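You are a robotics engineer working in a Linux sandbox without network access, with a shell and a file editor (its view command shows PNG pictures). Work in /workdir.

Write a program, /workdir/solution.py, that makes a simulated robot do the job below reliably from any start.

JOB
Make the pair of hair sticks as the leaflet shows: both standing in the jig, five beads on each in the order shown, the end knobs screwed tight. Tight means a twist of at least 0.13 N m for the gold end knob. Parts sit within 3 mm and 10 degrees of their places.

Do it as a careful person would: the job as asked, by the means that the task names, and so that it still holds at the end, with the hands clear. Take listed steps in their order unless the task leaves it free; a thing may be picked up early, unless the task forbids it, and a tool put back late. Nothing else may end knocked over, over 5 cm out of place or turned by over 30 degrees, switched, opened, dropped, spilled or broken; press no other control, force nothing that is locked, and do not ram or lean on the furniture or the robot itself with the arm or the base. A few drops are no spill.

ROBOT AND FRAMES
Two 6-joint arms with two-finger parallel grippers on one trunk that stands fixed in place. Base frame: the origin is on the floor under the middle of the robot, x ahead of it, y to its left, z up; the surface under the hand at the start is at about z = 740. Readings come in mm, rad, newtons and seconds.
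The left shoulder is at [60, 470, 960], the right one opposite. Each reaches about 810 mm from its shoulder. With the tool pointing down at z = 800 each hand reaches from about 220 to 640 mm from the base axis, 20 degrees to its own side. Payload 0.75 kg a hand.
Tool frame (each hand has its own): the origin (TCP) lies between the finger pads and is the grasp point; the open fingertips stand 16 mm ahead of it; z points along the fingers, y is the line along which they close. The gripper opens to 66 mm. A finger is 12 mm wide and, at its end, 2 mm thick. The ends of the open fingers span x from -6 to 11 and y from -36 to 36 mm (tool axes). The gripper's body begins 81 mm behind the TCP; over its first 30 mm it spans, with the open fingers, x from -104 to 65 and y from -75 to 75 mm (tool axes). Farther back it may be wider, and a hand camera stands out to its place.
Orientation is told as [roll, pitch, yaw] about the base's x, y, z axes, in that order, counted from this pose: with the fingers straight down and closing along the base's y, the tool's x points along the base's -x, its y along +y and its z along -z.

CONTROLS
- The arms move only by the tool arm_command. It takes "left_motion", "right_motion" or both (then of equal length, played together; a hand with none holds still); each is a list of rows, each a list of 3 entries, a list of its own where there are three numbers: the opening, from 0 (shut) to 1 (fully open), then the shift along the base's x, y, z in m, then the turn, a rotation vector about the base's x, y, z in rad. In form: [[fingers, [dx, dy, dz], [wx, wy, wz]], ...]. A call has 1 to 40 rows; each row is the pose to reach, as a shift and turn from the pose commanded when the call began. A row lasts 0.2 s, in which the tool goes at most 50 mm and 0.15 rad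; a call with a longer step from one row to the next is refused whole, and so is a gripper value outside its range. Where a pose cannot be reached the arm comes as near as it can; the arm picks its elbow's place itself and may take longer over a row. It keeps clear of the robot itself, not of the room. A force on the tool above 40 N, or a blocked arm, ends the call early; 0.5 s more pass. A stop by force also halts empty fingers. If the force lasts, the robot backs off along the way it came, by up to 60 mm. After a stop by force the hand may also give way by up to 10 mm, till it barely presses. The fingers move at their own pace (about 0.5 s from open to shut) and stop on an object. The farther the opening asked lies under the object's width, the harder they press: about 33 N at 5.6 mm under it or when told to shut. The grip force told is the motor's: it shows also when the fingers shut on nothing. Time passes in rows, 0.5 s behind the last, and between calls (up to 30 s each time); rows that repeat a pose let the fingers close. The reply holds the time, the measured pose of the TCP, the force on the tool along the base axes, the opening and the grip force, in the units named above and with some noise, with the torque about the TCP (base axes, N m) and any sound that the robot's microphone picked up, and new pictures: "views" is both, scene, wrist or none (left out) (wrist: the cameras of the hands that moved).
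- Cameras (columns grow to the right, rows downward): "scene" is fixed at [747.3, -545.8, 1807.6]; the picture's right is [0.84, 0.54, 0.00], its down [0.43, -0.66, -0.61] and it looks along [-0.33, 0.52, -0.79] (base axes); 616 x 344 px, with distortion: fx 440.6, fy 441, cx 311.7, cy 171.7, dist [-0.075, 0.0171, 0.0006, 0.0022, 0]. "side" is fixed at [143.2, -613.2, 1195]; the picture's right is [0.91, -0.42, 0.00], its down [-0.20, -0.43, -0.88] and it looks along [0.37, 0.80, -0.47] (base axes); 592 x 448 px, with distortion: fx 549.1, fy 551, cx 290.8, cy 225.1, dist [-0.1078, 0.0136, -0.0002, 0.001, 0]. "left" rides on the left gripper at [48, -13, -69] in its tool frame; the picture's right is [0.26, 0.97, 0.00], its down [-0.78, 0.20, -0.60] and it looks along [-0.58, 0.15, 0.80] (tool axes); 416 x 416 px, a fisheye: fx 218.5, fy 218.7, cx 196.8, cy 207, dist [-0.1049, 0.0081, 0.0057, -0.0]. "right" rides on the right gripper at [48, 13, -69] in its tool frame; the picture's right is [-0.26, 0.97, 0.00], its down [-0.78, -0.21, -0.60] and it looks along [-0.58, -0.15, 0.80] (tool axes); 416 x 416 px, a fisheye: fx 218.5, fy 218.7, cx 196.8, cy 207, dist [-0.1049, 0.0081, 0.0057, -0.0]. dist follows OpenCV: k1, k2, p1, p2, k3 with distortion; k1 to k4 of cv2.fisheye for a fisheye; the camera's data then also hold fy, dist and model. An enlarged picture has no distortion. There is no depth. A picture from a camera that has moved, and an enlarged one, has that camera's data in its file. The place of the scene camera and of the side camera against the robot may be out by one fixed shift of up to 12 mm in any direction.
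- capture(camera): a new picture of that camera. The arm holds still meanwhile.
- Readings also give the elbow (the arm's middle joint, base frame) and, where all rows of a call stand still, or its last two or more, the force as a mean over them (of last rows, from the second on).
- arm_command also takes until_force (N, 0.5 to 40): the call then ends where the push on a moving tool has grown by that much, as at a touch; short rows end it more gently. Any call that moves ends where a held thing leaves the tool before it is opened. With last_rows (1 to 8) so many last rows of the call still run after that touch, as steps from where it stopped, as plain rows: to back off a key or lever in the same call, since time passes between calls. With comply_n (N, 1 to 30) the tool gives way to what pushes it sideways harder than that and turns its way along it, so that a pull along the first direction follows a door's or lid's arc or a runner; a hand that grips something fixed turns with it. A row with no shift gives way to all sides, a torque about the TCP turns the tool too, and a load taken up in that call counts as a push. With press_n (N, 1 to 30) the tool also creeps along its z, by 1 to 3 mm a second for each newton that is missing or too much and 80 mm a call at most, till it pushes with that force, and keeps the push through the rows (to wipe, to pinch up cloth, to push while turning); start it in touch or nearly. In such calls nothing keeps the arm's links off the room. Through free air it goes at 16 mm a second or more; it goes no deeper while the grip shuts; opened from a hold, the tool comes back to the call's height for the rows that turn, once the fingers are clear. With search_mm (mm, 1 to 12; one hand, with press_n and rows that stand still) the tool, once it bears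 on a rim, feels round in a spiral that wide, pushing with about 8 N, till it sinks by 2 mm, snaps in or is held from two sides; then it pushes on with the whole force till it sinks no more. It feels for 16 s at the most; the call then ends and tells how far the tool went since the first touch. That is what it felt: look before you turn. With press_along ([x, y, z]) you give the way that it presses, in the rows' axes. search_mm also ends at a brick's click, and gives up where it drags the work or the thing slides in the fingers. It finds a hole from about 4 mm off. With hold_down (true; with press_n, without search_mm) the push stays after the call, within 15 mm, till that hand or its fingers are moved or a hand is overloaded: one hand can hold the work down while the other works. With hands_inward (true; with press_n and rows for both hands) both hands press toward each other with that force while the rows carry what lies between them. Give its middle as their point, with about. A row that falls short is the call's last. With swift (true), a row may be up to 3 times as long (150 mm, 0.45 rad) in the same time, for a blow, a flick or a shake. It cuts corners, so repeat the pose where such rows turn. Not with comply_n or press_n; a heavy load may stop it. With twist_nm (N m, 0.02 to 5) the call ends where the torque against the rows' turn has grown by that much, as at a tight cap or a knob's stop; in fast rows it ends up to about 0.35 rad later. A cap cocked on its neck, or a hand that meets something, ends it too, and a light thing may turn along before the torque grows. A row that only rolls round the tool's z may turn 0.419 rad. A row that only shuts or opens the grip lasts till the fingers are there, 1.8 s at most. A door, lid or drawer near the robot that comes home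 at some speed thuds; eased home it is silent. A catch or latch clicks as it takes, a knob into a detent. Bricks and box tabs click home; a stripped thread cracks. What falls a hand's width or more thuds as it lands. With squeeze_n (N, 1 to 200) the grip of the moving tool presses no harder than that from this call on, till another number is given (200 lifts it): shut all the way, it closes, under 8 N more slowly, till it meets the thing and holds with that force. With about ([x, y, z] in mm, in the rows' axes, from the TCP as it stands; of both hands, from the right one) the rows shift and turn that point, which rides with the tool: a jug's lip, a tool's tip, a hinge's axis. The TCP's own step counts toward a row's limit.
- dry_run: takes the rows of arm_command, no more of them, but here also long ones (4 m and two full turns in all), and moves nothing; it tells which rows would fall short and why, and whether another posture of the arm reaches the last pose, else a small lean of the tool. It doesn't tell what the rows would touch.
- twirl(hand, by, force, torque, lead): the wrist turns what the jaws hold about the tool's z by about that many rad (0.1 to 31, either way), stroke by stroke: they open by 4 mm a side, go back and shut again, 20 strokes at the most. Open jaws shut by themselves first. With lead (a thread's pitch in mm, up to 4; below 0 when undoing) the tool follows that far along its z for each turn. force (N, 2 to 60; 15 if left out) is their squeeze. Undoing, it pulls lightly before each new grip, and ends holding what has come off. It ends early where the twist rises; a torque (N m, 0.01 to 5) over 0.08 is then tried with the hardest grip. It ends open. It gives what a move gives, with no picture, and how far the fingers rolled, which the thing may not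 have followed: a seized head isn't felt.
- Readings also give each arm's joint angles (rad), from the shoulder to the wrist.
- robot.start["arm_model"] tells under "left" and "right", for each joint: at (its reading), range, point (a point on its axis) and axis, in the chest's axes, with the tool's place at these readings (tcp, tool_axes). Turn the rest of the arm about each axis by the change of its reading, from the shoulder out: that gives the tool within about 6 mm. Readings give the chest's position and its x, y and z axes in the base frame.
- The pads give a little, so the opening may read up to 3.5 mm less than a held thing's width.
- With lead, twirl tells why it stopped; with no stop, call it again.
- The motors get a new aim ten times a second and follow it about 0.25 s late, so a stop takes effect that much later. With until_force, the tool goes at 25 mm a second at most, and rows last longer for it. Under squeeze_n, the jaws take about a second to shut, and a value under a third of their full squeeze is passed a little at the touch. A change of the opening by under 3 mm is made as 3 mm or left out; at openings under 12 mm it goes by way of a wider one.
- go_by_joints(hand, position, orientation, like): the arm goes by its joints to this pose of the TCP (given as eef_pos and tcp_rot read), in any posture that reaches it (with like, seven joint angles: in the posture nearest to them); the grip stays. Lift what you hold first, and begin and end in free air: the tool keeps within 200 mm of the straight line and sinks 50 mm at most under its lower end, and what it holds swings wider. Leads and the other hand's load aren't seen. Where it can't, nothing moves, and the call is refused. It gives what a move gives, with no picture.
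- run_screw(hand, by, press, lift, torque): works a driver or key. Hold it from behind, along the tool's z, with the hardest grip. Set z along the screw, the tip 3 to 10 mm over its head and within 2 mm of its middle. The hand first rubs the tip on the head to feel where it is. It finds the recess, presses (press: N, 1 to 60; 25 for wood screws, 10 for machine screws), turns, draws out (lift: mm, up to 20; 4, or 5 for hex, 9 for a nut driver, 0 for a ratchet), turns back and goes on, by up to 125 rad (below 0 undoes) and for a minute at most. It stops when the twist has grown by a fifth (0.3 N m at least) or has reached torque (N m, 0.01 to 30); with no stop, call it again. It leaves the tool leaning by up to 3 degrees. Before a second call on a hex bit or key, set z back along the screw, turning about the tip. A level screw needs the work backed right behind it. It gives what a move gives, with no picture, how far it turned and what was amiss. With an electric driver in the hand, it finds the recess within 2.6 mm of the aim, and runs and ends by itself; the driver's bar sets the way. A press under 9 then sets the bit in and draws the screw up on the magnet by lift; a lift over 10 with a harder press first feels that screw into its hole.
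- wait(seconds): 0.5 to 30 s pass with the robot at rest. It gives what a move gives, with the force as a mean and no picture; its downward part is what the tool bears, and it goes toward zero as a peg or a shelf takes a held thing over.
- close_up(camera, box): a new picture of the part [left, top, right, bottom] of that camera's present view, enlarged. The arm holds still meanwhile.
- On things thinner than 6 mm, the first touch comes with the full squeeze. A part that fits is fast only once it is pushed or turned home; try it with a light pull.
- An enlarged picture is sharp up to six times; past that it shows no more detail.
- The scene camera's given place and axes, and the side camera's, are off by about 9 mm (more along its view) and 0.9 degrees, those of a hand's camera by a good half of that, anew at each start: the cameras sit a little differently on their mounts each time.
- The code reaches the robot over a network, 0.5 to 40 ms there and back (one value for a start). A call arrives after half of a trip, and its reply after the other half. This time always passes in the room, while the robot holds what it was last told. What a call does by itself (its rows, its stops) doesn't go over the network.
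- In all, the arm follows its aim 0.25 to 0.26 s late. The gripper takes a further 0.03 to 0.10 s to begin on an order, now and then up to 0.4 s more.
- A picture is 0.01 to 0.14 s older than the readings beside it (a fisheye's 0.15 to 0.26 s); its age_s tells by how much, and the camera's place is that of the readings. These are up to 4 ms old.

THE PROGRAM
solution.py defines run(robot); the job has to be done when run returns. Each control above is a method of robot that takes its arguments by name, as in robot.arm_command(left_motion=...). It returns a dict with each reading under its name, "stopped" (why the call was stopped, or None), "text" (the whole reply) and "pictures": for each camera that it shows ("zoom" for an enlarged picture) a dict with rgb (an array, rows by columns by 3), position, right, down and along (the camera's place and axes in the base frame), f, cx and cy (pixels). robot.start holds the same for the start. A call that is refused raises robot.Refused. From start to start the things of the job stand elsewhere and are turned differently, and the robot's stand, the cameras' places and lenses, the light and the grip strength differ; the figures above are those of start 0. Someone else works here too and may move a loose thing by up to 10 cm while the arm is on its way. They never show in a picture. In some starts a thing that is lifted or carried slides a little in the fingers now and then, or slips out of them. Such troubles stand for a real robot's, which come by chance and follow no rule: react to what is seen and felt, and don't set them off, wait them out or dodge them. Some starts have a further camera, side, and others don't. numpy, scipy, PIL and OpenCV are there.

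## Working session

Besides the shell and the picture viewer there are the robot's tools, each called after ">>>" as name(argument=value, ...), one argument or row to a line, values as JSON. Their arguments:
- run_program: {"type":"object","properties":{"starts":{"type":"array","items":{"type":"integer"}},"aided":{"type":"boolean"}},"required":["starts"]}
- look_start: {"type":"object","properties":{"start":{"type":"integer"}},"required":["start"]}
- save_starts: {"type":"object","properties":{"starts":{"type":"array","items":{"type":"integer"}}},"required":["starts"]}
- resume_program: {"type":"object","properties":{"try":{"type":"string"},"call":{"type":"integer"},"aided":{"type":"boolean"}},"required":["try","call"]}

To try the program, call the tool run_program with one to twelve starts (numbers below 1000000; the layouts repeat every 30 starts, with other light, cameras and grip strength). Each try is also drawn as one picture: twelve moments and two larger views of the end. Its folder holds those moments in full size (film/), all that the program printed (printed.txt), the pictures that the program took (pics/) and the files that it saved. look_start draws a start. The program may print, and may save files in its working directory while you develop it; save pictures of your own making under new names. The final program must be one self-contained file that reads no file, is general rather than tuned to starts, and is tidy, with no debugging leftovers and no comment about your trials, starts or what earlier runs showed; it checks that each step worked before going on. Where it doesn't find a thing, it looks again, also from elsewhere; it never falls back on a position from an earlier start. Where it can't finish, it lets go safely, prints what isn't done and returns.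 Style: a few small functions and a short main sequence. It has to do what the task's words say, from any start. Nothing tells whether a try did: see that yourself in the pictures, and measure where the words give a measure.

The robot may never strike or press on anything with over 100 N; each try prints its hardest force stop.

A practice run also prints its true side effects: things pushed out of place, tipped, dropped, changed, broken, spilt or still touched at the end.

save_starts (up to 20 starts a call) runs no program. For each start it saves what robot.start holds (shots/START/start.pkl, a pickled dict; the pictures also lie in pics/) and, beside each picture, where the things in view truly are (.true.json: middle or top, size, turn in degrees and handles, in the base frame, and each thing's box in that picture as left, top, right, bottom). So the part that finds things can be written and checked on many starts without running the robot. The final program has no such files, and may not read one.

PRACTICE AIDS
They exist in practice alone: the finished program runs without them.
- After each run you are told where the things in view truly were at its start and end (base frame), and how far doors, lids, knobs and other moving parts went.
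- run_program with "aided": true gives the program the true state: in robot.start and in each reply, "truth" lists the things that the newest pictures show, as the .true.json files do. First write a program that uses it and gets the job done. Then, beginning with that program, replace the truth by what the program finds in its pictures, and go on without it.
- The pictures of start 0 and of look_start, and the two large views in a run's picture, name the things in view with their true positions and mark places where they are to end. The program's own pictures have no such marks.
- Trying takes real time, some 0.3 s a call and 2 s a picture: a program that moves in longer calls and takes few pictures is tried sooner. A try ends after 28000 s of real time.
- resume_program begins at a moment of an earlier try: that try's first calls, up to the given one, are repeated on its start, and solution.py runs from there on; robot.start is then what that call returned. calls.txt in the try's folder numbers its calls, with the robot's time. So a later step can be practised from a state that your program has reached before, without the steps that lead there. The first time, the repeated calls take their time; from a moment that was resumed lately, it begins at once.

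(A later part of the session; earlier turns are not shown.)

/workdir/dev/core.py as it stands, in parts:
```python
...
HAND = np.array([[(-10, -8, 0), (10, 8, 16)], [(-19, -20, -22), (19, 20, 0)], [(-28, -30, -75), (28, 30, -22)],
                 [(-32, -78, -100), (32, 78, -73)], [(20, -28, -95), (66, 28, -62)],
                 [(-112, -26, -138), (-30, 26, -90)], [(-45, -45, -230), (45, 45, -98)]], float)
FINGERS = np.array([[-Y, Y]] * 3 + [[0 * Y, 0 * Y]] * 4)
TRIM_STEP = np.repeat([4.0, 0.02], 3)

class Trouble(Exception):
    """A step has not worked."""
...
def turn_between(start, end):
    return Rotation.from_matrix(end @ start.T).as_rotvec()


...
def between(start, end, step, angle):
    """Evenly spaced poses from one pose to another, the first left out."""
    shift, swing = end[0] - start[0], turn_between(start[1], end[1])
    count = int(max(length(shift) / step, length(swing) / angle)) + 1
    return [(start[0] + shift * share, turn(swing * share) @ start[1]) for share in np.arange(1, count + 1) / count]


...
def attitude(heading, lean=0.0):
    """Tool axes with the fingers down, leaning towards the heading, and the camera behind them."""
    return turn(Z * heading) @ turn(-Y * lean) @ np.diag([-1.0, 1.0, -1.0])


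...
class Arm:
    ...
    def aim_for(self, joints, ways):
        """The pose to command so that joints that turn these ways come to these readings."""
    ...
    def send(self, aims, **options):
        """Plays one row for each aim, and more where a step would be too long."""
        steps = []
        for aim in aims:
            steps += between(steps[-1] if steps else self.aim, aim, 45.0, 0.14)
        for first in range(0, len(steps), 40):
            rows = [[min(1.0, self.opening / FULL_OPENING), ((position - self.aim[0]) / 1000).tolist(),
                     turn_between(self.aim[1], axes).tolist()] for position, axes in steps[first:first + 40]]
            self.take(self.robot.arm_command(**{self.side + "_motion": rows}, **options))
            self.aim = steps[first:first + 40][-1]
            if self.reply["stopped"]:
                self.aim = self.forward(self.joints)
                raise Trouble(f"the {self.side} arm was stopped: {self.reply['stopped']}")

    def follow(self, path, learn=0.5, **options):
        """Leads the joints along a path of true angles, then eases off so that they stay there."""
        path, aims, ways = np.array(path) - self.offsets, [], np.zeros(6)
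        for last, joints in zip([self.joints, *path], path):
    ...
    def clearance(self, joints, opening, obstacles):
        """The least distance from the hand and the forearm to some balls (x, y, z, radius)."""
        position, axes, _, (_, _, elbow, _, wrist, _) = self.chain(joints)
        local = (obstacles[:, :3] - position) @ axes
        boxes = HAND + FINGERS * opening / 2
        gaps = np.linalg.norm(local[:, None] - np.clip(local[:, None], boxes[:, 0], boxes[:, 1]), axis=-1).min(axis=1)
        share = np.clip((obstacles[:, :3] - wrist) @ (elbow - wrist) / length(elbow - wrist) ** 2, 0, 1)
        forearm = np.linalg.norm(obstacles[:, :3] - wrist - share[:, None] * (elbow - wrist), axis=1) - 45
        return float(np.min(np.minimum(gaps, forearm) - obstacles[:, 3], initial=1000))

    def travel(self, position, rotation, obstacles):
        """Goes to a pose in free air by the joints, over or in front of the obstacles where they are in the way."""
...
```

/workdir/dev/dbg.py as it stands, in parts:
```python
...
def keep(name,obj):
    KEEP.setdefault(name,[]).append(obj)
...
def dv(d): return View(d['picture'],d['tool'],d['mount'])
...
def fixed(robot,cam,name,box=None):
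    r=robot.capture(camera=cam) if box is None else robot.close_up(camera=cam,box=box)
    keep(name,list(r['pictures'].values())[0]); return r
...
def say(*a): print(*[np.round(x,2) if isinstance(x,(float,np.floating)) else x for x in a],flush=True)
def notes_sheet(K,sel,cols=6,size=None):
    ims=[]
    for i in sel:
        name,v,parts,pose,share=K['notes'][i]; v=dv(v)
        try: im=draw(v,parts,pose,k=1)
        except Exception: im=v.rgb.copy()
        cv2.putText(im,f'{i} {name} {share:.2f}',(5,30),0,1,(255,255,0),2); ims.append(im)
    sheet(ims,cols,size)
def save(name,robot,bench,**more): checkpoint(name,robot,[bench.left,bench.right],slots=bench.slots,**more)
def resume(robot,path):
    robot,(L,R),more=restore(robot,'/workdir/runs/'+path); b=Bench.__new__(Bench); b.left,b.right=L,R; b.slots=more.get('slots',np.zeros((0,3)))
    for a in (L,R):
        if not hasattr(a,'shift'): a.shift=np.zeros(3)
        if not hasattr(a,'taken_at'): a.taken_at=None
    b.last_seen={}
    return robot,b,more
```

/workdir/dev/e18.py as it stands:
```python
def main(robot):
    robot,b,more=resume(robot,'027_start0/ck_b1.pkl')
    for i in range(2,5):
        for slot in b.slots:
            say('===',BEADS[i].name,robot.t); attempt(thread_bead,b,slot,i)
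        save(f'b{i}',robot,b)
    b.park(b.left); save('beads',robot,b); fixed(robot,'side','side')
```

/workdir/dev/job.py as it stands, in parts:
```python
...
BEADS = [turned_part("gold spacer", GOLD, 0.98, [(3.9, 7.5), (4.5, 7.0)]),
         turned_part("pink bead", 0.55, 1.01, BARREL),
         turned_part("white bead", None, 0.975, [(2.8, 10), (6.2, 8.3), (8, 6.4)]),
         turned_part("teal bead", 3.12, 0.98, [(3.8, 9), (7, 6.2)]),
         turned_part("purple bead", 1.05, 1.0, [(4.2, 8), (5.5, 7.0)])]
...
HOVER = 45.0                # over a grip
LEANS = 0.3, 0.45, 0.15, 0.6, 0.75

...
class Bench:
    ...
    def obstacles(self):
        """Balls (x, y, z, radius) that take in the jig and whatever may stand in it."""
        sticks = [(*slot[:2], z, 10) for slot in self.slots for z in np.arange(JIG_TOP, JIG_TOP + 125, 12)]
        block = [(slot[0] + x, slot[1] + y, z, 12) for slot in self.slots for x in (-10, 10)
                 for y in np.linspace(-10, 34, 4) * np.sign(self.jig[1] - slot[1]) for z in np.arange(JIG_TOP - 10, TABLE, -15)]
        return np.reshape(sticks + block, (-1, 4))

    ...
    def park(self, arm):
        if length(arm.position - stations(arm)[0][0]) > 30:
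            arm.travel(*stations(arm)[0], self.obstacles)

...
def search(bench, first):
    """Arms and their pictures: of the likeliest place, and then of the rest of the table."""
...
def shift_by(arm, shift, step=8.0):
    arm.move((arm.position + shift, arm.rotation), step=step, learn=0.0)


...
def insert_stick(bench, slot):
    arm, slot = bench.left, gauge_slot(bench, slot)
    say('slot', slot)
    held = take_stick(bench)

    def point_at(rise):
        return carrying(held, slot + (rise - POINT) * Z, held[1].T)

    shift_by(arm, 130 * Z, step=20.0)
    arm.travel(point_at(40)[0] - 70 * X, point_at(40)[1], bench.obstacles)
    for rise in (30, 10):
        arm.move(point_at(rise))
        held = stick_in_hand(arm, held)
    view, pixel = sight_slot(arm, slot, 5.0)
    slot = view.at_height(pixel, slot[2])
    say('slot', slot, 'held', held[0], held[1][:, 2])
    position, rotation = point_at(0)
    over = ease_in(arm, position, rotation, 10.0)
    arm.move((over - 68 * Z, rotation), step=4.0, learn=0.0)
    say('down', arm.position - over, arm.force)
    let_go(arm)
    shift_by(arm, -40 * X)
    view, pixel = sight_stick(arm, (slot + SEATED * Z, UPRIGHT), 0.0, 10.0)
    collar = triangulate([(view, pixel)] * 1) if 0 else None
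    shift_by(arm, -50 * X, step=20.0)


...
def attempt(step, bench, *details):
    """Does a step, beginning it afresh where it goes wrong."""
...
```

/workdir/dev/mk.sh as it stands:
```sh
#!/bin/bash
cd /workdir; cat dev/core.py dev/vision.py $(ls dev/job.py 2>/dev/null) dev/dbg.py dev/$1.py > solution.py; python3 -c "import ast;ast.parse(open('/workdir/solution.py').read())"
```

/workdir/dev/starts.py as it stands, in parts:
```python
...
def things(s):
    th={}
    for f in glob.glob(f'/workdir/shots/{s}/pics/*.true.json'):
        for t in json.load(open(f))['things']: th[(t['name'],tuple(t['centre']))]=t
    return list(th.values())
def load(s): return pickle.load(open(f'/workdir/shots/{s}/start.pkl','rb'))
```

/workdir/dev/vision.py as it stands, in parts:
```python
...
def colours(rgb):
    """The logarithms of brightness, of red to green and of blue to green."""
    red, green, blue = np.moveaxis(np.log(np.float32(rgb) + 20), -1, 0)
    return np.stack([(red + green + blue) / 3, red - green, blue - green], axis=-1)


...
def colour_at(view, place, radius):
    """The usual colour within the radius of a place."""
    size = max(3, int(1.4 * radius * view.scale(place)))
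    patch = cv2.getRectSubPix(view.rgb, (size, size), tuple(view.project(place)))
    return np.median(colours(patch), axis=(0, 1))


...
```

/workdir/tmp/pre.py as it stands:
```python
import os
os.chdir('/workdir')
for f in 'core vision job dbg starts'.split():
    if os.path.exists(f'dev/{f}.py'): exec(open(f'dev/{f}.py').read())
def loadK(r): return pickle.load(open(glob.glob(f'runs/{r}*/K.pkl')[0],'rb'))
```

```bash
cd /workdir && grep -v '^ \|^Trace' runs/029_start0/printed.txt | head -90 | cut -c1-150; cat > tmp/t8.py <<'EOF'
exec(open('/workdir/tmp/pre.py').read())
K=loadK('029'); N=K['notes']
sel=[]
for i,(name,v,parts,pose,share) in enumerate(N):
    if 'purple' in name or 'pink' in name:
        v=dv(v); c=colour_at(v,pose[0],8); print(i,name,np.round(share,2),c,round(np.arctan2(c[2],c[1]),2), np.median(colours(v.rgb),axis=(0,1))); sel.append(i)
notes_sheet(K,sel[:18],6,260)
EOF
python3 tmp/t8.py
```

```text
=== white bead 0
seen white bead [370.35 -88.41 750.88] 0.0 [0.9]
seen white bead [369.35 -87.59 749.87] 0.0 [0.92]
near [369.68 -87.73 749.42] 0.62
at [ 0.8  -0.11  0.17] [ 2.29 -0.66 11.33]
held [ 2.29 -0.   11.33] [ 2.27  0.55 11.66] [-0.01 -0.    1.  ] 0.94 18.2
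tip [466.94  29.28 936.05] [-0.44  1.45 -1.18] [0.36, 0.62, 0.38]
held [ 2.29 -0.   11.33] [ 2.41  0.5  11.56] [-0.   -0.01  1.  ] 0.81 18.2
ease 0 0 [ 0.56 -1.54  0.65] [ 4.1 -4.5  1.2] 18.2
down [  0.52  -0.99 -45.05] [ 2.2 -1.7 -1. ] 18.2
on pin [ 0.14 -1.02  1.07] 0.58
=== white bead 762.9
seen white bead [ 416.89 -216.01  750.44] 0.0 [0.9]
seen white bead [ 416.91 -215.82  750.48] 0.0 [0.95]
near [ 417.24 -215.61  750.07] 0.89
at [ 0.37 -0.67 -0.08] [ 1.08  0.79 11.16]
held [ 1.08  0.   11.16] [ 0.99  0.41 11.32] [0.01 0.01 1.  ] 0.94 18.2
put [ 0.42 -0.19 -0.97] [-2.6 -4.5  0. ]
seen white bead [347.6   47.49 747.34] 0.0 [0.89]
seen white bead [347.39  47.85 746.55] 0.0 [0.91]
near [347.25  48.1  746.2 ] 0.66
at [ 0.41  0.28 -0.25] [ 1.1  -0.52 10.97]
held [ 1.1  -0.   10.97] [ 0.82  0.42 11.19] [-0.02  0.02  1.  ] 0.91 17.8
tip [468.58 107.11 936.84] [-0.4  -0.62 -0.94] [0.21, 0.11, 0.1]
held [ 1.1  -0.   10.97] [ 0.91  0.52 11.14] [-0.02  0.01  1.  ] 0.86 17.8
ease 0 0 [-1.65  1.31 -3.41] [ 1.2  0.4 -0.9] 17.8
down [ -0.23   0.22 -45.89] [ 3.1 -3.2 -0.8] 17.8
on pin [-0.46  0.18  0.07] 0.63
checkpoint b2 call 455
=== teal bead 880.6
seen teal bead [ 349.43 -129.04  749.48] 0.0 [0.84]
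seen teal bead [ 348.44 -128.67  747.93] 0.0 [0.84]
near [ 348.26 -128.04  748.58] 0.8
at [-0.09 -0.1  -0.09] [ 1.74  0.12 12.34]
held [ 1.74  0.   12.34] [ 1.49  0.75 12.51] [-0.02  0.    1.  ] 0.89 16.8
tip [467.11  27.2  936.47] [-0.27 -0.63 -0.75] [0.01, 0.14, 0.14]
held [ 1.74  0.   12.34] [ 1.86  0.41 12.71] [-0.01 -0.    1.  ] 0.87 16.8
ease 0 0 [ 0.09  0.1  -0.47] [ 3.6 -2.7  1.2] 16.8
down [  0.68  -0.05 -29.25] [ 2.5 -1.5 -0.5] 16.8
on pin [ 0.09 -0.21 -1.01] 0.79
=== teal bead 963.8
seen teal bead [ 422.88 -154.25  748.84] 0.0 [0.79]
seen teal bead [ 424.07 -154.35  750.55] 0.0 [0.71]
near [ 424.22 -154.12  750.18] 0.51
at [ 0.48 -0.73 -0.05] [ 2.04  0.16 11.88]
held [ 2.04  0.   11.88] [ 1.68  0.72 12.02] [-0.01 -0.03  1.  ] 0.79 16.3
put [2.06 2.36 0.05] [0.7 0.8 0.4]
seen teal bead [347.69  50.   745.48] 0.0 [0.7]
seen teal bead [347.27  50.   745.15] 0.0 [0.75]
near [346.97  49.88 745.45] 0.8
at [0.54 0.04 0.9 ] [ 1.73 -0.48 12.97]
held [ 1.73 -0.   12.97] [ 1.81  0.49 13.18] [-0.    0.02  1.  ] 0.82 16.3
tip [468.9  107.18 936.67] [-0.08 -0.55 -1.11] [0.04, 0.04, 0.08]
held [ 1.73 -0.   12.97] [ 1.99  0.4  13.18] [-0.01  0.01  1.  ] 0.82 16.3
ease 0 0 [-0.71 -0.53  0.24] [-4.7  3.9 -2.5] 16.3
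down [  0.7   -0.93 -30.24] [ 5.3 -5.9  1. ] 16.3
on pin [-0.06 -0.71 -1.11] 0.76
checkpoint b3 call 547
=== purple bead 1082.2
seen purple bead [ 328.31 -169.91  747.65] 0.0 [-0.14  0.9 ]
seen purple bead [ 324.98 -176.05  742.93] 0.0 [0.   0.92]
near [ 325.76 -169.4   743.26] 0.77
at [-257.82   12.     92.16] [-46.58 236.01 145.47]
the purple bead is not in the left hand
seen purple bead [ 459.41 -134.49  748.14] 0.0 [-0.13  0.94]
seen purple bead [ 459.35 -134.47  748.14] 0.0 [-0.13  0.95]
near [ 459.89 -134.23  748.02] 0.99
at [-0.63 -0.16 -1.01] [ 0.26 -0.31 12.83]
held [ 0.26 -0.   12.83] [ 0.26  0.62 13.41] [-0.03 -0.    1.  ] 0.91 14.7
put [ 1.21  0.12 -0.56] [-3.2 -5.4 -0.3]
seen purple bead [346.84  47.91 744.49] 0.0 [0.   0.93]
seen pink bead [339.64  46.01 748.07] 0.0 [-0. -0.]
the purple bead is not where it was thought to be
seen pink bead [342.63  45.98 748.07] 0.0 [-0. -0.]
the purple bead is not where it was thought to be
seen purple bead [ 328.27 -170.07  747.8 ] 0.0 [-0.15  0.93]
seen pink bead [ 325.02 -167.3   746.91] 0.0 [-0. -0.]
the purple bead is not where it was thought to be
seen purple bead [ 328.18 -169.93  747.84] 0.0 [-0.14  0.93]
seen pink bead [ 328.   -168.77  748.13] 0.0 [-0. -0.]
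the purple bead is not where it was thought to be
seen purple bead [ 328.19 -170.01  747.76] 0.0 [-0.14  0.91]
seen pink bead [ 327.51 -166.22  747.8 ] 0.0 [-0. -0.]
the purple bead is not where it was thought to be
seen purple bead [ 328.21 -169.95  747.62] 0.0 [-0.15  0.92]
seen pink bead [ 324.6  -164.5   746.75] 0.0 [-0. -0.]
the purple bead is not where it was thought to be
<run_path>.Trouble: the purple bead is not where it was thought to be
50 far purple bead 0.7 [5.29 0.35 0.63] 1.06 [ 5.25 -0.01  0.01]
51 far purple bead 0.67 [5.33 0.32 0.56] 1.05 [5.28 0.   0.01]
52 purple bead 0.9 [5.19 0.35 0.76] 1.14 [ 5.14 -0.01  0.02]
53 purple bead 0.92 [4.7  0.34 0.73] 1.14 [5.09 0.01 0.01]
55 far purple bead 0.74 [5.33 0.35 0.6 ] 1.04 [5.32 0.   0.  ]
56 far purple bead 0.64 [5.31 0.32 0.59] 1.07 [ 5.24 -0.01  0.01]
57 purple bead 0.94 [5.19 0.35 0.75] 1.13 [ 5.13 -0.01  0.01]
58 purple bead 0.95 [5.2  0.35 0.75] 1.13 [ 5.13 -0.01  0.01]
61 purple bead 0.93 [5.15 0.36 0.75] 1.12 [ 5.16  0.13 -0.26]
62 pink bead -0.0 [4.68 0.13 0.  ] 0.0 [4.59 0.01 0.  ]
63 far purple bead 0.72 [5.26 0.37 0.7 ] 1.08 [ 5.32  0.12 -0.26]
64 far purple bead 0.7 [5.31 0.32 0.57] 1.06 [5.25 0.   0.01]
65 pink bead -0.0 [4.81 0.13 0.  ] 0.0 [4.69 0.01 0.  ]
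66 purple bead 0.93 [5.21 0.35 0.75] 1.13 [ 5.15 -0.01  0.01]
67 pink bead -0.0 [4.45 0.01 0.  ] 0.0 [4.45 0.01 0.01]
68 far purple bead 0.66 [5.3  0.32 0.6 ] 1.07 [ 5.22 -0.01  0.01]
69 purple bead 0.93 [5.17 0.35 0.76] 1.14 [ 5.11 -0.01  0.01]
70 pink bead -0.0 [4.11 0.   0.  ] 0.0 [4.1  0.01 0.  ]
71 far purple bead 0.64 [5.31 0.32 0.58] 1.06 [ 5.24 -0.01  0.01]
72 purple bead 0.91 [5.23 0.35 0.74] 1.13 [ 5.18 -0.01  0.02]
73 pink bead -0.0 [4.83 0.01 0.  ] 0.0 [4.77 0.01 0.  ]
74 far purple bead 0.65 [5.33 0.32 0.55] 1.04 [ 5.27 -0.    0.01]
75 purple bead 0.92 [5.21 0.35 0.75] 1.13 [ 5.15 -0.01  0.01]
76 pink bead -0.0 [4.9  0.01 0.  ] 0.0 [4.62 0.01 0.  ]
```

```bash
cd /workdir && grep -n '^--- ' runs/029_start0/log.txt | sed -n '185,215p' | cut -c1-120; awk '/^--- 55[3-9] |^--- 56[0-9] /{p=1} /^--- 570 /{p=0} p' runs/029_start0/log.txt | cut -c1-420 | grep -v '^right\|^chest' | head -150
```

```text
3032:--- 544 arm_command {'left_motion': 9}
3055:--- 545 arm_command {'left_motion': 3}
3078:--- 546 arm_command {'left_motion': 12}
3101:--- 547 close_up {'camera': 'left', 'box': [166, 69, 237, 139]}
3103:--- 548 arm_command {'left_motion': 12}
3126:--- 549 capture {'camera': 'left'}
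3128:--- 550 arm_command {'left_motion': 23}
3151:--- 551 arm_command {'right_motion': 21}
3174:--- 552 capture {'camera': 'right'}
3176:--- 553 close_up {'camera': 'right', 'box': [220, 33, 248, 61]}
3178:--- 554 close_up {'camera': 'right', 'box': [204, 117, 232, 145]}
3180:--- 555 arm_command {'right_motion': 25}
3203:--- 556 close_up {'camera': 'right', 'box': [149, 92, 234, 177]}
3205:--- 557 arm_command {'right_motion': 19}
3228:--- 558 arm_command {'left_motion': 38}
3250:--- 559 close_up {'camera': 'left', 'box': [255, 134, 317, 195]}
3252:--- 560 arm_command {'left_motion': 18}
3274:--- 561 close_up {'camera': 'left', 'box': [266, 145, 310, 189]}
3276:--- 562 arm_command {'left_motion': 10}
3298:--- 563 arm_command {'left_motion': 40}
3320:--- 564 arm_command {'left_motion': 3}
3343:--- 565 arm_command {'left_motion': 10}
3365:--- 566 arm_command {'left_motion': 40}
3387:--- 567 arm_command {'left_motion': 9}
3410:--- 568 arm_command {'left_motion': 12}
3433:--- 569 arm_command {'left_motion': 40}
3455:--- 570 arm_command {'left_motion': 14}
3477:--- 571 arm_command {'left_motion': 14}
3499:--- 572 arm_command {'left_motion': 40}
3520:--- 573 arm_command {'left_motion': 29}
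3542:--- 574 arm_command {'left_motion': 17}
--- 553 close_up {'camera': 'right', 'box': [220, 33, 248, 61]}
5.41 times; it has an f, cx and cy of its own
--- 554 close_up {'camera': 'right', 'box': [204, 117, 232, 145]}
7.10 times; it has an f, cx and cy of its own
--- 555 arm_command {'right_motion': 25}
clock: 1101.4
left_eef_pos: [333.0, 341.3, 950.1]
left_tcp_rot: [0.059, -0.017, -0.009]
left_wrist_force: [0.3, -0.1, 0.3]
left_mean force: [0.78, -0.46, -0.43]
left_ft_torque: [0.01, -0.04, 0.0]
left_gripper_width: 65.9
left_grasp_force: 0.0
left_joint angles: [0.48, -0.108, 0.0, 2.072, -0.065, 1.189, 0.496]
left_elbow: [84.0, 458.2, 1265.0]
--- 556 close_up {'camera': 'right', 'box': [149, 92, 234, 177]}
3.96 times; it has an f, cx and cy of its own
--- 557 arm_command {'right_motion': 19}
clock: 1106.1
left_eef_pos: [333.0, 341.3, 950.2]
left_tcp_rot: [0.059, -0.017, -0.009]
left_wrist_force: [1.2, -1.3, -0.6]
left_mean force: [1.22, -0.66, -0.37]
left_ft_torque: [-0.01, 0.01, 0.0]
left_gripper_width: 65.9
left_grasp_force: 0.1
left_joint angles: [0.48, -0.108, 0.0, 2.073, -0.065, 1.189, 0.496]
left_elbow: [84.0, 458.2, 1265.0]
--- 558 arm_command {'left_motion': 38}
clock: 1112.0
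left_eef_pos: [247.6, -153.2, 807.5]
left_tcp_rot: [0.061, -0.581, -1.203]
left_wrist_force: [-3.1, 10.3, 1.4]
left_ft_torque: [0.16, 0.07, 0.05]
left_gripper_width: 30.1
left_grasp_force: 0.0
left_joint angles: [1.316, 0.895, 0.0, 1.114, -0.227, 0.574, 0.286]
left_elbow: [127.8, 207.1, 1100.9]
left hand out of reach, approached as far as the arm can: row 27 (row 27: the arm would meet the robot's body; short by 8.0 mm and 0.017 rad)
left joints allow a turn about the tool's z of: [3.316, -2.793]
--- 559 close_up {'camera': 'left', 'box': [255, 134, 317, 195]}
4.67 times; it has an f, cx and cy of its own
--- 560 arm_command {'left_motion': 18}
clock: 1113.2
left_eef_pos: [235.7, -155.9, 804.9]
left_tcp_rot: [0.07, -0.587, -1.215]
left_wrist_force: [2.2, -6.0, 1.1]
left_ft_torque: [0.19, 0.04, 0.01]
left_gripper_width: 30.1
left_grasp_force: 0.0
left_joint angles: [1.34, 0.895, 0.0, 1.122, -0.264, 0.564, 0.328]
left_elbow: [121.9, 206.0, 1100.9]
left hand out of reach, approached as far as the arm can: row 1 (row 1: the arm would meet the robot's body; short by 26.0 mm and 0.0 rad)
left joints allow a turn about the tool's z of: [0.698, -1.571]
--- 561 close_up {'camera': 'left', 'box': [266, 145, 310, 189]}
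6.67 times; it has an f, cx and cy of its own
--- 562 arm_command {'left_motion': 10}
clock: 1114.0
left_eef_pos: [234.5, -155.3, 803.4]
left_tcp_rot: [0.072, -0.585, -1.215]
left_wrist_force: [1.4, -6.1, 0.2]
left_ft_torque: [0.18, 0.06, 0.05]
left_gripper_width: 30.1
left_grasp_force: 0.1
left_joint angles: [1.342, 0.895, 0.0, 1.127, -0.265, 0.562, 0.332]
left_elbow: [121.9, 206.0, 1100.9]
left hand out of reach, approached as far as the arm can: row 1 (row 1: the arm would meet the robot's body; short by 34.0 mm and 0.0 rad)
left joints allow a turn about the tool's z of: [0.873, -1.571]
--- 563 arm_command {'left_motion': 40}
clock: 1114.7
left_eef_pos: [234.0, -155.3, 803.2]
left_tcp_rot: [0.072, -0.583, -1.217]
left_wrist_force: [0.8, -3.7, 0.6]
left_ft_torque: [0.16, 0.04, 0.03]
left_gripper_width: 30.1
left_grasp_force: 0.1
left_joint angles: [1.342, 0.895, 0.0, 1.127, -0.265, 0.562, 0.332]
left_elbow: [121.0, 206.1, 1101.0]
left hand out of reach, approached as far as the arm can: row 1 (row 1: the arm would meet the robot's body; short by 32.0 mm and 0.0 rad)
left joints allow a turn about the tool's z of: [0.873, -1.571]
--- 564 arm_command {'left_motion': 3}
clock: 1115.9
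left_eef_pos: [232.8, -154.9, 803.1]
left_tcp_rot: [0.073, -0.585, -1.216]
left_wrist_force: [1.9, -10.5, -2.3]
left_mean force: [1.76, -8.05, -1.83]
left_ft_torque: [0.23, -0.01, 0.03]
left_gripper_width: 30.1
left_grasp_force: 0.0
left_joint angles: [1.346, 0.895, 0.0, 1.129, -0.271, 0.562, 0.339]
left_elbow: [121.0, 204.9, 1101.0]
left joints allow a turn about the tool's z of: [3.316, -2.618]
--- 565 arm_command {'left_motion': 10}
clock: 1116.6
left_eef_pos: [219.7, -153.2, 810.6]
left_tcp_rot: [0.073, -0.583, -1.2]
left_wrist_force: [6.3, -11.1, -1.6]
left_ft_torque: [-0.13, 0.13, -0.09]
left_gripper_width: 29.4
left_grasp_force: 0.1
left_joint angles: [1.372, 0.867, 0.0, 1.155, -0.307, 0.574, 0.403]
left_elbow: [113.1, 207.9, 1107.9]
left hand out of reach, approached as far as the arm can: row 1 (row 1: the arm would meet the robot's body; short by 9.0 mm and 0.0 rad)
left joints allow a turn about the tool's z of: [0.0, -1.745]
--- 566 arm_command {'left_motion': 40}
clock: 1117.3
left_eef_pos: [218.7, -153.2, 810.6]
left_tcp_rot: [0.071, -0.581, -1.199]
left_wrist_force: [7.2, -10.8, -2.3]
left_ft_torque: [-0.19, 0.13, -0.05]
left_gripper_width: 29.4
left_grasp_force: 0.1
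left_joint angles: [1.374, 0.867, 0.0, 1.157, -0.309, 0.576, 0.408]
left_elbow: [113.0, 208.1, 1109.0]
left hand out of reach, approached as far as the arm can: row 1 (row 1: the arm would meet the robot's body; short by 38.0 mm and 0.017 rad)
left joints allow a turn about the tool's z of: [0.0, -1.745]
--- 567 arm_command {'left_motion': 9}
clock: 1119.7
left_eef_pos: [217.7, -156.5, 814.6]
left_tcp_rot: [0.073, -0.586, -1.218]
left_wrist_force: [-1.1, 3.9, -2.4]
left_mean force: [-0.43, 4.44, -2.59]
left_ft_torque: [-0.18, 0.04, -0.02]
left_gripper_width: 30.1
left_grasp_force: 0.0
left_joint angles: [1.374, 0.867, 0.0, 1.145, -0.293, 0.578, 0.379]
left_elbow: [113.0, 208.1, 1109.0]
left joints allow a turn about the tool's z of: [3.316, -2.618]
--- 568 arm_command {'left_motion': 12}
clock: 1122.6
left_eef_pos: [217.4, -159.4, 836.0]
left_tcp_rot: [0.066, -0.601, -1.222]
left_wrist_force: [-1.8, 6.4, -0.1]
left_mean force: [-1.73, 7.76, -0.79]
left_ft_torque: [-0.17, -0.05, -0.05]
left_gripper_width: 30.1
left_grasp_force: 0.0
left_joint angles: [1.372, 0.836, 0.0, 1.134, -0.267, 0.604, 0.347]
left_elbow: [111.9, 213.2, 1117.1]
left joints allow a turn about the tool's z of: [3.316, -2.618]
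--- 569 arm_command {'left_motion': 40}
clock: 1130.3
left_eef_pos: [183.6, -159.4, 847.7]
left_tcp_rot: [0.063, -0.607, -1.218]
left_wrist_force: [-1.0, 5.6, 1.1]
left_ft_torque: [0.17, -0.04, 0.05]
left_gripper_width: 30.1
left_grasp_force: 0.2
left_joint angles: [1.435, 0.794, 0.0, 1.176, -0.325, 0.613, 0.449]
left_elbow: [95.0, 217.1, 1128.0]
```

View /workdir/tmp/m.png

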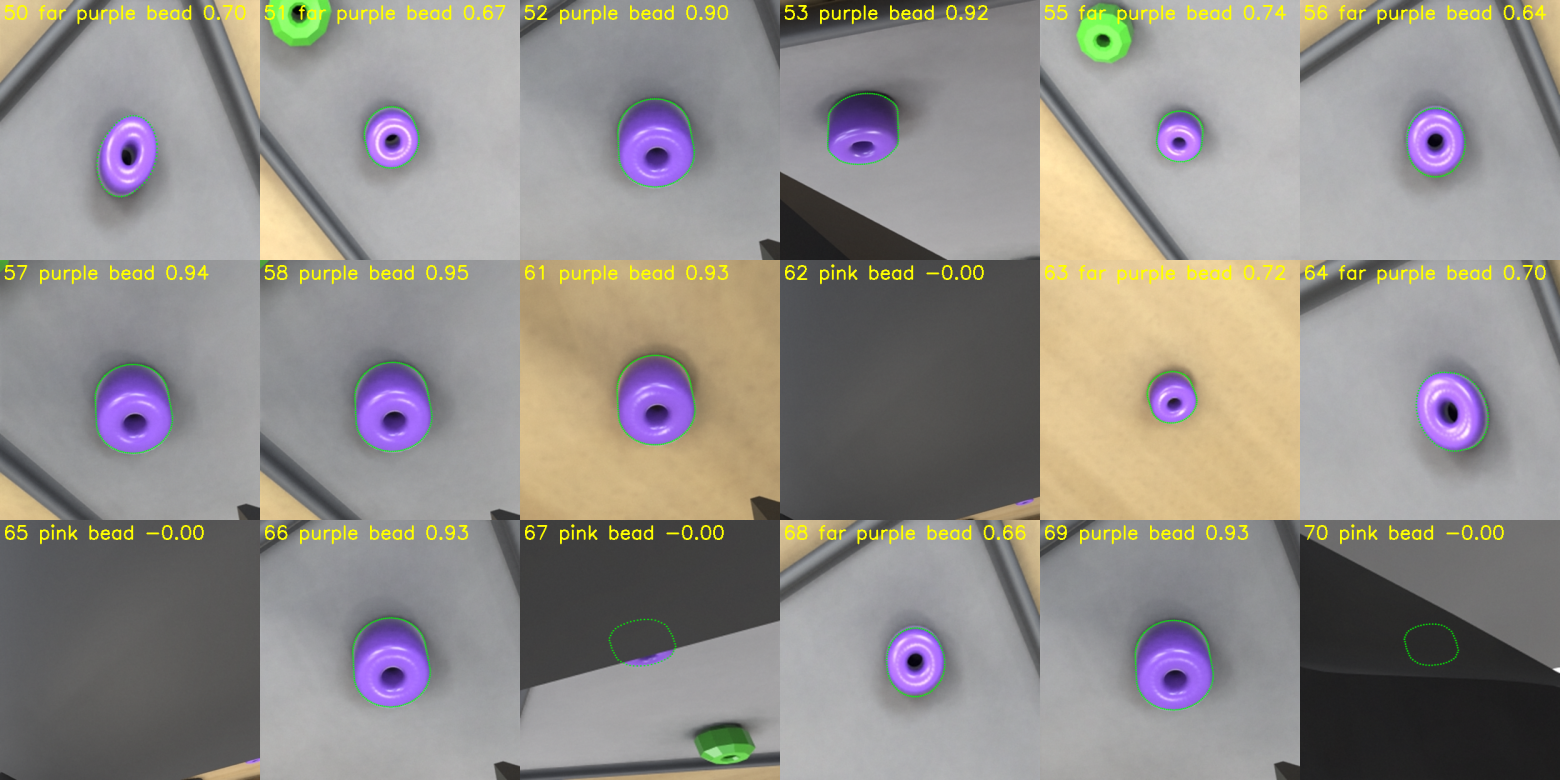

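```bash
cd /workdir && grep -n -i 'command' runs/029_start0/log.txt | grep -v arm_command | head -3; cat > dev/e19.py <<'EOF'
def main(robot):
    robot,b,more=resume(robot,'023_start0/ck_sticks.pkl')
    A=b.left; say(robot.start.keys())
    A.travel(np.array([400,260,900.]),attitude(-0.6,0.3),b.obstacles)
    for z in (770,850,980):
      for h,lean in ((-1.2,0.0),(-1.2,0.6),(0,0.3),(0,0.6)):
        out=[]
        for y in (250,150,50,-50):
            R=attitude(h,lean)
            poses=between(A.aim,(np.array([380,y,z*1.]),R),150,0.4); n=len(poses)
            xs=np.arange(370,60,-10); poses+=[(np.array([x,y,z*1.]),R) for x in xs]
            rows=[[1.0,((p-A.aim[0])/1000).tolist(),turn_between(A.aim[1],a).tolist()] for p,a in poses[:40]]
            r=robot.dry_run(left_motion=rows)
            keep('dry',(z,h,lean,y,n,r['text']))
    say(r.keys(), r['text'])
EOF
dev/mk.sh e19
```

```text
(no output)
```

>>> resume_program(
  try="023_start0",
  call=168,
)

```text
start 0: the program ran to its end; ended at 283 s after 49 calls; force stops 0; side effects: none; picture: runs/030_start0/film.png
truly, at the start (base frame, mm): brown hair stick middle [388.0, 302.0, 764.0], turned 0.0 degrees; gold spacer bead middle [402.0, -141.0, 748.0], turned -116.0 degrees; pink barrel bead middle [398.0, -37.0, 751.0], turned -116.0 degrees; white pearl bead middle [426.0, -205.0, 752.0], turned -116.0 degrees; teal faceted bead middle [422.0, -100.0, 751.0], turned -116.0 degrees; purple drum bead middle [337.0, -160.0, 749.0], turned -116.0 degrees; brown hair stick middle [436.0, 302.0, 764.0], turned 0.0 degrees; gold spacer bead middle [488.0, -81.0, 748.0], turned -116.0 degrees; pink barrel bead middle [382.0, -182.0, 751.0], turned -116.0 degrees; white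 pearl bead middle [378.0, -78.0, 752.0], turned -116.0 degrees; teal faceted bead middle [357.0, -119.0, 751.0], turned -116.0 degrees; purple drum bead middle [467.0, -122.0, 749.0], turned -116.0 degrees; gold end knob middle [539.0, 323.0, 757.0], turned -91.0 degrees; gold end knob middle [537.0, 277.0, 757.0], turned -90.0 degrees; orange barrel bead middle [443.0, -59.0, 751.0], turned -116.0 degrees; bead tray middle [412.0, -121.0, 744.0], turned -116.0 degrees
truly, at the end (base frame, mm): brown hair stick middle [472.0, 41.0, 841.0], turned 90.0 degrees; gold spacer bead middle [402.0, -141.0, 748.0], turned -116.0 degrees; pink barrel bead middle [398.0, -37.0, 751.0], turned -116.0 degrees; white pearl bead middle [426.0, -205.0, 752.0], turned -116.0 degrees; teal faceted bead middle [422.0, -100.0, 751.0], turned -116.0 degrees; purple drum bead middle [337.0, -160.0, 749.0], turned -116.0 degrees; brown hair stick middle [472.0, 120.0, 841.0], turned 90.0 degrees; gold spacer bead middle [488.0, -81.0, 748.0], turned -116.0 degrees; pink barrel bead middle [382.0, -182.0, 751.0], turned -116.0 degrees; white pearl bead middle [378.0, -78.0, 752.0], turned -116.0 degrees; teal faceted bead middle [357.0, -119.0, 751.0], turned -116.0 degrees; purple drum bead middle [467.0, -122.0, 749.0], turned -116.0 degrees; gold end knob middle [539.0, 323.0, 757.0], turned -91.0 degrees; gold end knob middle [537.0, 277.0, 757.0], turned -90.0 degrees; green faceted bead middle [447.0, -163.0, 751.0], turned -116.0 degrees; bead tray middle [412.0, -121.0, 744.0], turned -116.0 degrees
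dict_keys(['stopped', 'text', 'clock', 'left_eef_pos', 'left_tcp_rot', 'left_wrist_force', 'left_ft_torque', 'left_gripper_width', 'left_grasp_force', 'left_joint angles', 'left_elbow', 'right_eef_pos', 'right_tcp_rot', 'right_wrist_force', 'right_ft_torque', 'right_gripper_width', 'right_grasp_force', 'right_joint angles', 'right_elbow', "left joints allow a turn about the tool's z of", 'chest position', 'chest axes', 'pictures', 'arm_model'])
dict_keys(['stopped', 'text', 'every row is in reach', 'pictures']) every row is in reach
```

View /workdir/start0/pics/000_scene.png

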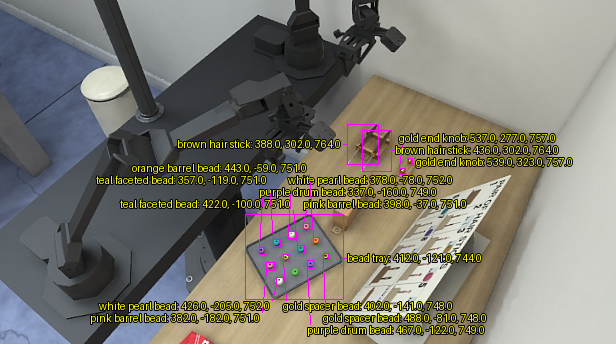

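```bash
cd /workdir && cat > tmp/t9.py <<'EOF'
exec(open('/workdir/tmp/pre.py').read())
import re
K=loadK('030')
for z,h,lean,y,n,t in K['dry']:
    m=re.search(r'row (\d+)',t)
    x=370-10*(int(m.group(1))-n-1) if m else None
    if m:
        w=np.array([x,y,z])-200*attitude(h,lean)[:,2]
        print(z,h,lean,y,'x',x,'wrist',np.round(w),re.sub(r'.*?\(row','(row',t)[:70])
    else: print(z,h,lean,y,'ok')
print(K['dry'][0][-1])
EOF
python3 tmp/t9.py
```

```text
770 -1.2 0.0 250 x 220 wrist [220. 250. 970.] (row 18: the arm would meet the robot's body; short by 4.0 mm and 0.0 
770 -1.2 0.0 150 x 220 wrist [220. 150. 970.] (row 18: the arm would meet the robot's body; short by 4.0 mm and 0.0 
770 -1.2 0.0 50 x 220 wrist [220.  50. 970.] (row 18: the arm would meet the robot's body; short by 4.0 mm and 0.0 
770 -1.2 0.0 -50 x 380 wrist [380. -50. 970.] (row 3: joint 2 at its end (1 is at the shoulder); short by 11.0 mm an
770 -1.2 0.6 250 x 260 wrist [219. 355. 935.] (row 14: the arm would meet the robot's body; short by 10.0 mm and 0.0
770 -1.2 0.6 150 x 260 wrist [219. 255. 935.] (row 14: the arm would meet the robot's body; short by 10.0 mm and 0.0
770 -1.2 0.6 50 x 260 wrist [219. 155. 935.] (row 14: the arm would meet the robot's body; short by 10.0 mm and 0.0
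770 -1.2 0.6 -50 x 260 wrist [219.  55. 935.] (row 15: the arm would meet the robot's body; short by 9.0 mm and 0.0 
770 0 0.3 250 x 260 wrist [201. 250. 961.] (row 14: the arm would meet the robot's body; short by 5.0 mm and 0.0 
770 0 0.3 150 x 260 wrist [201. 150. 961.] (row 14: the arm would meet the robot's body; short by 5.0 mm and 0.0 
770 0 0.3 50 x 260 wrist [201.  50. 961.] (row 14: the arm would meet the robot's body; short by 5.0 mm and 0.0 
770 0 0.3 -50 x 260 wrist [201. -50. 961.] (row 15: the arm would meet the robot's body; short by 4.0 mm and 0.0 
770 0 0.6 250 x 270 wrist [157. 250. 935.] (row 13: the arm would meet the robot's body; short by 9.0 mm and 0.0 
770 0 0.6 150 x 270 wrist [157. 150. 935.] (row 13: the arm would meet the robot's body; short by 9.0 mm and 0.0 
770 0 0.6 50 x 270 wrist [157.  50. 935.] (row 13: the arm would meet the robot's body; short by 9.0 mm and 0.0 
770 0 0.6 -50 x 270 wrist [157. -50. 935.] (row 14: the arm would meet the robot's body; short by 7.0 mm and 0.0 
850 -1.2 0.0 250 x 190 wrist [ 190.  250. 1050.] (row 21: the arm would meet the robot's body; short by 4.0 mm and 0.0 
850 -1.2 0.0 150 x 190 wrist [ 190.  150. 1050.] (row 21: the arm would meet the robot's body; short by 4.0 mm and 0.0 
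850 -1.2 0.0 50 x 190 wrist [ 190.   50. 1050.] (row 21: the arm would meet the robot's body; short by 4.0 mm and 0.0 
850 -1.2 0.0 -50 x 380 wrist [ 380.  -50. 1050.] (row 3: joint 2 at its end (1 is at the shoulder); short by 11.0 mm an
850 -1.2 0.6 250 x 180 wrist [ 139.  355. 1015.] (row 22: the arm would meet the robot's body; short by 11.0 mm and 0.0
850 -1.2 0.6 150 x 180 wrist [ 139.  255. 1015.] (row 22: the arm can't take that pose from this posture; short by 11.0
850 -1.2 0.6 50 x 180 wrist [ 139.  155. 1015.] (row 22: the arm would meet the robot's body; short by 11.0 mm and 0.0
850 -1.2 0.6 -50 x 180 wrist [ 139.   55. 1015.] (row 23: the arm would meet the robot's body; short by 11.0 mm and 0.0
850 0 0.3 250 x 170 wrist [ 111.  250. 1041.] (row 23: the arm would meet the robot's body; short by 12.0 mm and 0.0
850 0 0.3 150 x 170 wrist [ 111.  150. 1041.] (row 23: the arm would meet the robot's body; short by 12.0 mm and 0.0
850 0 0.3 50 x 170 wrist [ 111.   50. 1041.] (row 23: the arm would meet the robot's body; short by 12.0 mm and 0.0
850 0 0.3 -50 x 170 wrist [ 111.  -50. 1041.] (row 24: the arm would meet the robot's body; short by 12.0 mm and 0.0
850 0 0.6 250 x 170 wrist [  57.  250. 1015.] (row 23: the arm would meet the robot's body; short by 8.0 mm and 0.0 
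850 0 0.6 150 x 170 wrist [  57.  150. 1015.] (row 23: the arm would meet the robot's body; short by 8.0 mm and 0.0 
850 0 0.6 50 x 170 wrist [  57.   50. 1015.] (row 23: the arm would meet the robot's body; short by 8.0 mm and 0.0 
850 0 0.6 -50 x 170 wrist [  57.  -50. 1015.] (row 24: the arm would meet the robot's body; short by 7.0 mm and 0.0 
980 -1.2 0.0 250 ok
980 -1.2 0.0 150 ok
980 -1.2 0.0 50 ok
980 -1.2 0.0 -50 x 380 wrist [ 380.  -50. 1180.] (row 3: the arm is stretched; short by 45.0 mm and 0.087 rad; another 
980 -1.2 0.6 250 ok
980 -1.2 0.6 150 ok
980 -1.2 0.6 50 ok
980 -1.2 0.6 -50 ok
980 0 0.3 250 ok
980 0 0.3 150 ok
980 0 0.3 50 ok
980 0 0.3 -50 x 380 wrist [ 321.  -50. 1171.] (row 3: the arm is stretched; short by 14.0 mm and 0.017 rad; another 
980 0 0.6 250 ok
980 0 0.6 150 ok
980 0 0.6 50 ok
980 0 0.6 -50 ok
left hand would fall short: row 18, 19, 20, 21, 22, 23, 24, 25, 26, 27, 28, 29, 30, 31, 32, 33 (row 18: the arm would meet the robot's body; short by 4.0 mm and 0.0 rad; no clear posture reaches the last pose from here)
```

```bash
cd /workdir && cat > tmp/t9.py <<'EOF'
exec(open('/workdir/tmp/pre.py').read())
import re
K=loadK('030')
G=np.array(list(itertools.product(np.linspace(0,1,6),repeat=3)))
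for z,h,lean,y,n,t in K['dry']:
    m=re.search(r'row (\d+)',t); s=re.search(r'short by ([\d.]+)',t)
    if m and y==50:
        x=370-10*(int(m.group(1))-n-1)+float(s.group(1))
        b=HAND+FINGERS*33
        P=(b[:,None,0]+G*(b[:,None,1]-b[:,None,0])).reshape(-1,3)@attitude(h,lean).T+(x,y,z)
        print(z,h,lean,x,[ (zz,round(P[P[:,2]<zz,0].min())) for zz in (830,835,840,845,850,860) if (P[:,2]<zz).any()])
xs=[]
for s in range(30):
    T=things(s); print(s,[min(t['centre'][0] for t in T if k in t['name'] and 'tray' not in t['name']) for k in ('bead','stick','knob')], load(s)['arm_model']['left']['point'][1],load(s)['chest position'],end=' | ' if s%2==0 else '\n')
EOF
python3 tmp/t9.py
```

```text
770 -1.2 0.0 224.0 [(830, 155), (835, 155), (840, 155), (845, 140), (850, 140), (860, 140)]
770 -1.2 0.6 270.0 [(830, 169), (835, 167), (840, 167), (845, 167), (850, 167), (860, 167)]
770 0 0.3 265.0 [(830, 178), (835, 176), (840, 176), (845, 174), (850, 174), (860, 174)]
770 0 0.6 279.0 [(830, 171), (835, 171), (840, 171), (845, 171), (850, 171), (860, 171)]
850 -1.2 0.0 194.0 [(835, 152), (840, 152), (845, 152), (850, 152), (860, 138)]
850 -1.2 0.6 191.0 [(835, 152), (840, 136), (845, 135), (850, 134), (860, 119)]
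850 0 0.3 182.0 [(835, 176), (840, 175), (845, 164), (850, 163), (860, 160)]
850 0 0.6 178.0 [(835, 177), (840, 162), (845, 160), (850, 157), (860, 142)]
0 [337.0, 388.0, 537.0] [60.0, 470.0, 0.0] [0.0, 0.0, 959.8] | 1 [371.0, 438.0, 591.0] [60.0, 470.0, 0.0] [0.1, -0.0, 960.0]
2 [328.0, 338.0, 493.0] [60.0, 470.0, 0.0] [-0.3, 0.2, 960.0] | 3 [329.0, 338.0, 496.0] [60.0, 470.0, 0.0] [-0.1, -0.1, 960.0]
4 [327.0, 388.0, 542.0] [60.0, 470.0, 0.0] [-0.0, -0.0, 960.0] | 5 [429.0, 388.0, 534.0] [60.0, 470.0, 0.0] [0.1, 0.0, 959.8]
6 [336.0, 338.0, 485.0] [60.0, 470.0, 0.0] [0.0, 0.1, 960.0] | 7 [278.0, 338.0, 494.0] [60.0, 470.0, 0.0] [0.1, 0.0, 960.1]
8 [285.0, 288.0, 442.0] [60.0, 470.0, 0.0] [-0.2, -0.0, 960.0] | 9 [266.0, 288.0, 432.0] [60.0, 470.0, 0.0] [-0.1, 0.1, 959.9]
10 [307.0, 338.0, 488.0] [60.0, 470.0, 0.0] [-0.0, -0.1, 959.9] | 11 [280.0, 338.0, 492.0] [60.0, 470.0, 0.0] [0.1, -0.1, 959.9]
12 [335.0, 338.0, 492.0] [60.0, 470.0, 0.0] [0.0, -0.1, 959.9] | 13 [334.0, 338.0, 448.0] [60.0, 470.0, 0.0] [-0.1, -0.0, 960.1]
14 [272.0, 338.0, 491.0] [60.0, 470.0, 0.0] [0.0, 0.1, 959.8] | 15 [397.0, 438.0, 591.0] [60.0, 470.0, 0.0] [-0.0, -0.1, 960.1]
16 [337.0, 338.0, 482.0] [60.0, 470.0, 0.0] [-0.1, -0.1, 960.2] | 17 [284.0, 338.0, 491.0] [60.0, 470.0, 0.0] [0.1, -0.0, 960.1]
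18 [386.0, 388.0, 539.0] [60.0, 470.0, 0.0] [-0.1, 0.1, 960.1] | 19 [267.0, 288.0, 439.0] [60.0, 470.0, 0.0] [-0.0, -0.1, 960.0]
20 [369.0, 388.0, 542.0] [60.0, 470.0, 0.0] [-0.1, 0.2, 960.0] | 21 [300.0, 338.0, 491.0] [60.0, 470.0, 0.0] [-0.0, 0.2, 959.8]
22 [352.0, 388.0, 539.0] [60.0, 470.0, 0.0] [-0.1, 0.2, 960.1] | 23 [369.0, 438.0, 590.0] [60.0, 470.0, 0.0] [0.1, -0.0, 960.0]
24 [249.0, 288.0, 441.0] [60.0, 470.0, 0.0] [0.0, 0.0, 959.9] | 25 [389.0, 438.0, 592.0] [60.0, 470.0, 0.0] [-0.1, -0.0, 960.2]
26 [273.0, 338.0, 490.0] [60.0, 470.0, 0.0] [-0.0, 0.1, 959.9] | 27 [311.0, 338.0, 492.0] [60.0, 470.0, 0.0] [0.1, -0.0, 959.8]
28 [371.0, 338.0, 492.0] [60.0, 470.0, 0.0] [0.1, 0.1, 959.9] | 29 [233.0, 288.0, 442.0] [60.0, 470.0, 0.0] [-0.1, -0.0, 960.0]
```

```bash
cd /workdir; ls -la --time-style=full-iso runs/029_start0 runs/030_start0 dev/e18.py dev/e19.py | cut -c24-; ls runs/029_start0/pics | wc -l; tail -3 runs/029_start0/calls.txt
```

```text
t  301 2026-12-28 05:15:03.686378506 +0000 dev/e18.py
t  753 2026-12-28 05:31:32.232559278 +0000 dev/e19.py



nt     4096 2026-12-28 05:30:43.140557207 +0000 .
nt     4096 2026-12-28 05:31:42.976559731 +0000 ..
nt 40066835 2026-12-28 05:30:16.624556089 +0000 K.pkl
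nt    15525 1970-01-01 00:00:00.000000000 +0000 calls.txt
nt  1047369 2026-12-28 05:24:00.663982452 +0000 ck_b2.pkl
nt  1047383 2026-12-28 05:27:05.118503104 +0000 ck_b3.pkl
nt     4096 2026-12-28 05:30:43.024557202 +0000 film
nt  1264717 1970-01-01 00:00:00.000000000 +0000 film.png
nt   208779 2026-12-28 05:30:16.304556075 +0000 log.txt
nt    12288 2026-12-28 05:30:16.300775188 +0000 pics
nt     5589 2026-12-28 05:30:16.624556089 +0000 printed.txt
nt    64173 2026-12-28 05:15:27.917291557 +0000 solution.py



nt   4096 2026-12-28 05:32:07.872560781 +0000 .
nt   4096 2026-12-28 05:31:42.976559731 +0000 ..
nt   8995 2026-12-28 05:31:59.573301724 +0000 K.pkl
nt   4567 1970-01-01 00:00:00.000000000 +0000 calls.txt
nt   4096 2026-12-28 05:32:07.844560780 +0000 film
nt 818353 1970-01-01 00:00:00.000000000 +0000 film.png
nt  10278 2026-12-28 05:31:59.570984362 +0000 log.txt
nt    539 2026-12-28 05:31:59.570984362 +0000 printed.txt
nt  64625 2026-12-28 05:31:42.988559731 +0000 solution.py
200
678 1310.6 s arm_command
679 1311.3 s arm_command
680 1311.3 s close_up
```

```bash
cd /workdir && python3 - <<'EOF'
s=open('dev/core.py').read()
s=s.replace('''TRIM_STEP = np''','''BOX_GRID = np.array(list(itertools.product(np.linspace(0, 1, 5), repeat=3)))[:, None]
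SHELF = np.array([126.0, 0.0, -112.0])      # from a shoulder to the upper front edge of the shelf that bears the arms
TRIM_STEP = np''')
s=s.replace('''        """The least distance from the hand and the forearm to some balls (x, y, z, radius)."""''','''        """The least distance from the hand and the forearm to the shelf and to some balls (x, y, z, radius)."""''')
s=s.replace('''        return float(np.min(np.minimum(gaps, forearm) - obstacles[:, 3], initial=1000))''','''        hand = position + (boxes[:, 0] + BOX_GRID * (boxes[:, 1] - boxes[:, 0])) @ axes.T
        shelf = (hand - self.shoulder - SHELF)[..., ::2].max(axis=-1).min()
        return float(np.min(np.minimum(gaps, forearm) - obstacles[:, 3], initial=shelf))''')
s=s.replace('''                raise Trouble(f"the {self.side} arm was stopped: {self.reply['stopped']}")
''','''                raise Trouble(f"the {self.side} arm was stopped: {self.reply['stopped']}")
            if "out of reach" in self.reply["text"]:
                self.aim = self.aim_for(self.joints, np.zeros(6))
                raise Trouble(f"the {self.side} arm has fallen short")
''')
open('dev/core.py','w').write(s)
s=open('dev/job.py').read()
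s=s.replace("LEANS = 0.3, 0.45, 0.15, 0.6, 0.75","LEANS = 0.3, 0.45, 0.15, 0.6, 0.75, -0.3")
s=s.replace("    shift_by(arm, -50 * X, step=20.0)","    shift_by(arm, 60 * Z - 30 * X, step=20.0)")
open('dev/job.py','w').write(s)
EOF
cat > dev/e18.py <<'EOF'
def main(robot):
    robot,b,more=resume(robot,'029_start0/ck_b3.pkl')
    for i in range(4,5):
        for slot in b.slots:
            say('===',BEADS[i].name,robot.t); attempt(thread_bead,b,slot,i)
    b.park(b.left); save('beads',robot,b); fixed(robot,'side','side')
EOF
dev/mk.sh e18; grep -c "out of reach" runs/02[2-8]*/log.txt; grep -h -B1 -A1 "stopped\|Stopped\|now the measured" runs/02[4-6]*/log.txt | head -12 | cut -c1-250
```

```text
runs/022_start0/log.txt:0
runs/023_start0/log.txt:0
runs/024_start0/log.txt:0
runs/025_start0/log.txt:0
runs/026_start0/log.txt:0
runs/027_start0/log.txt:0
runs/028_start0/log.txt:0
chest axes: [[1.0, 0.0, 0.0001], [0.0, 1.0, 0.0], [-0.0001, 0.0, 1.0]]
stopped in row 4 (left hand): the held thing left the tool; the commanded pose is now the measured one
--- 258 arm_command {'left_motion': 3}
```

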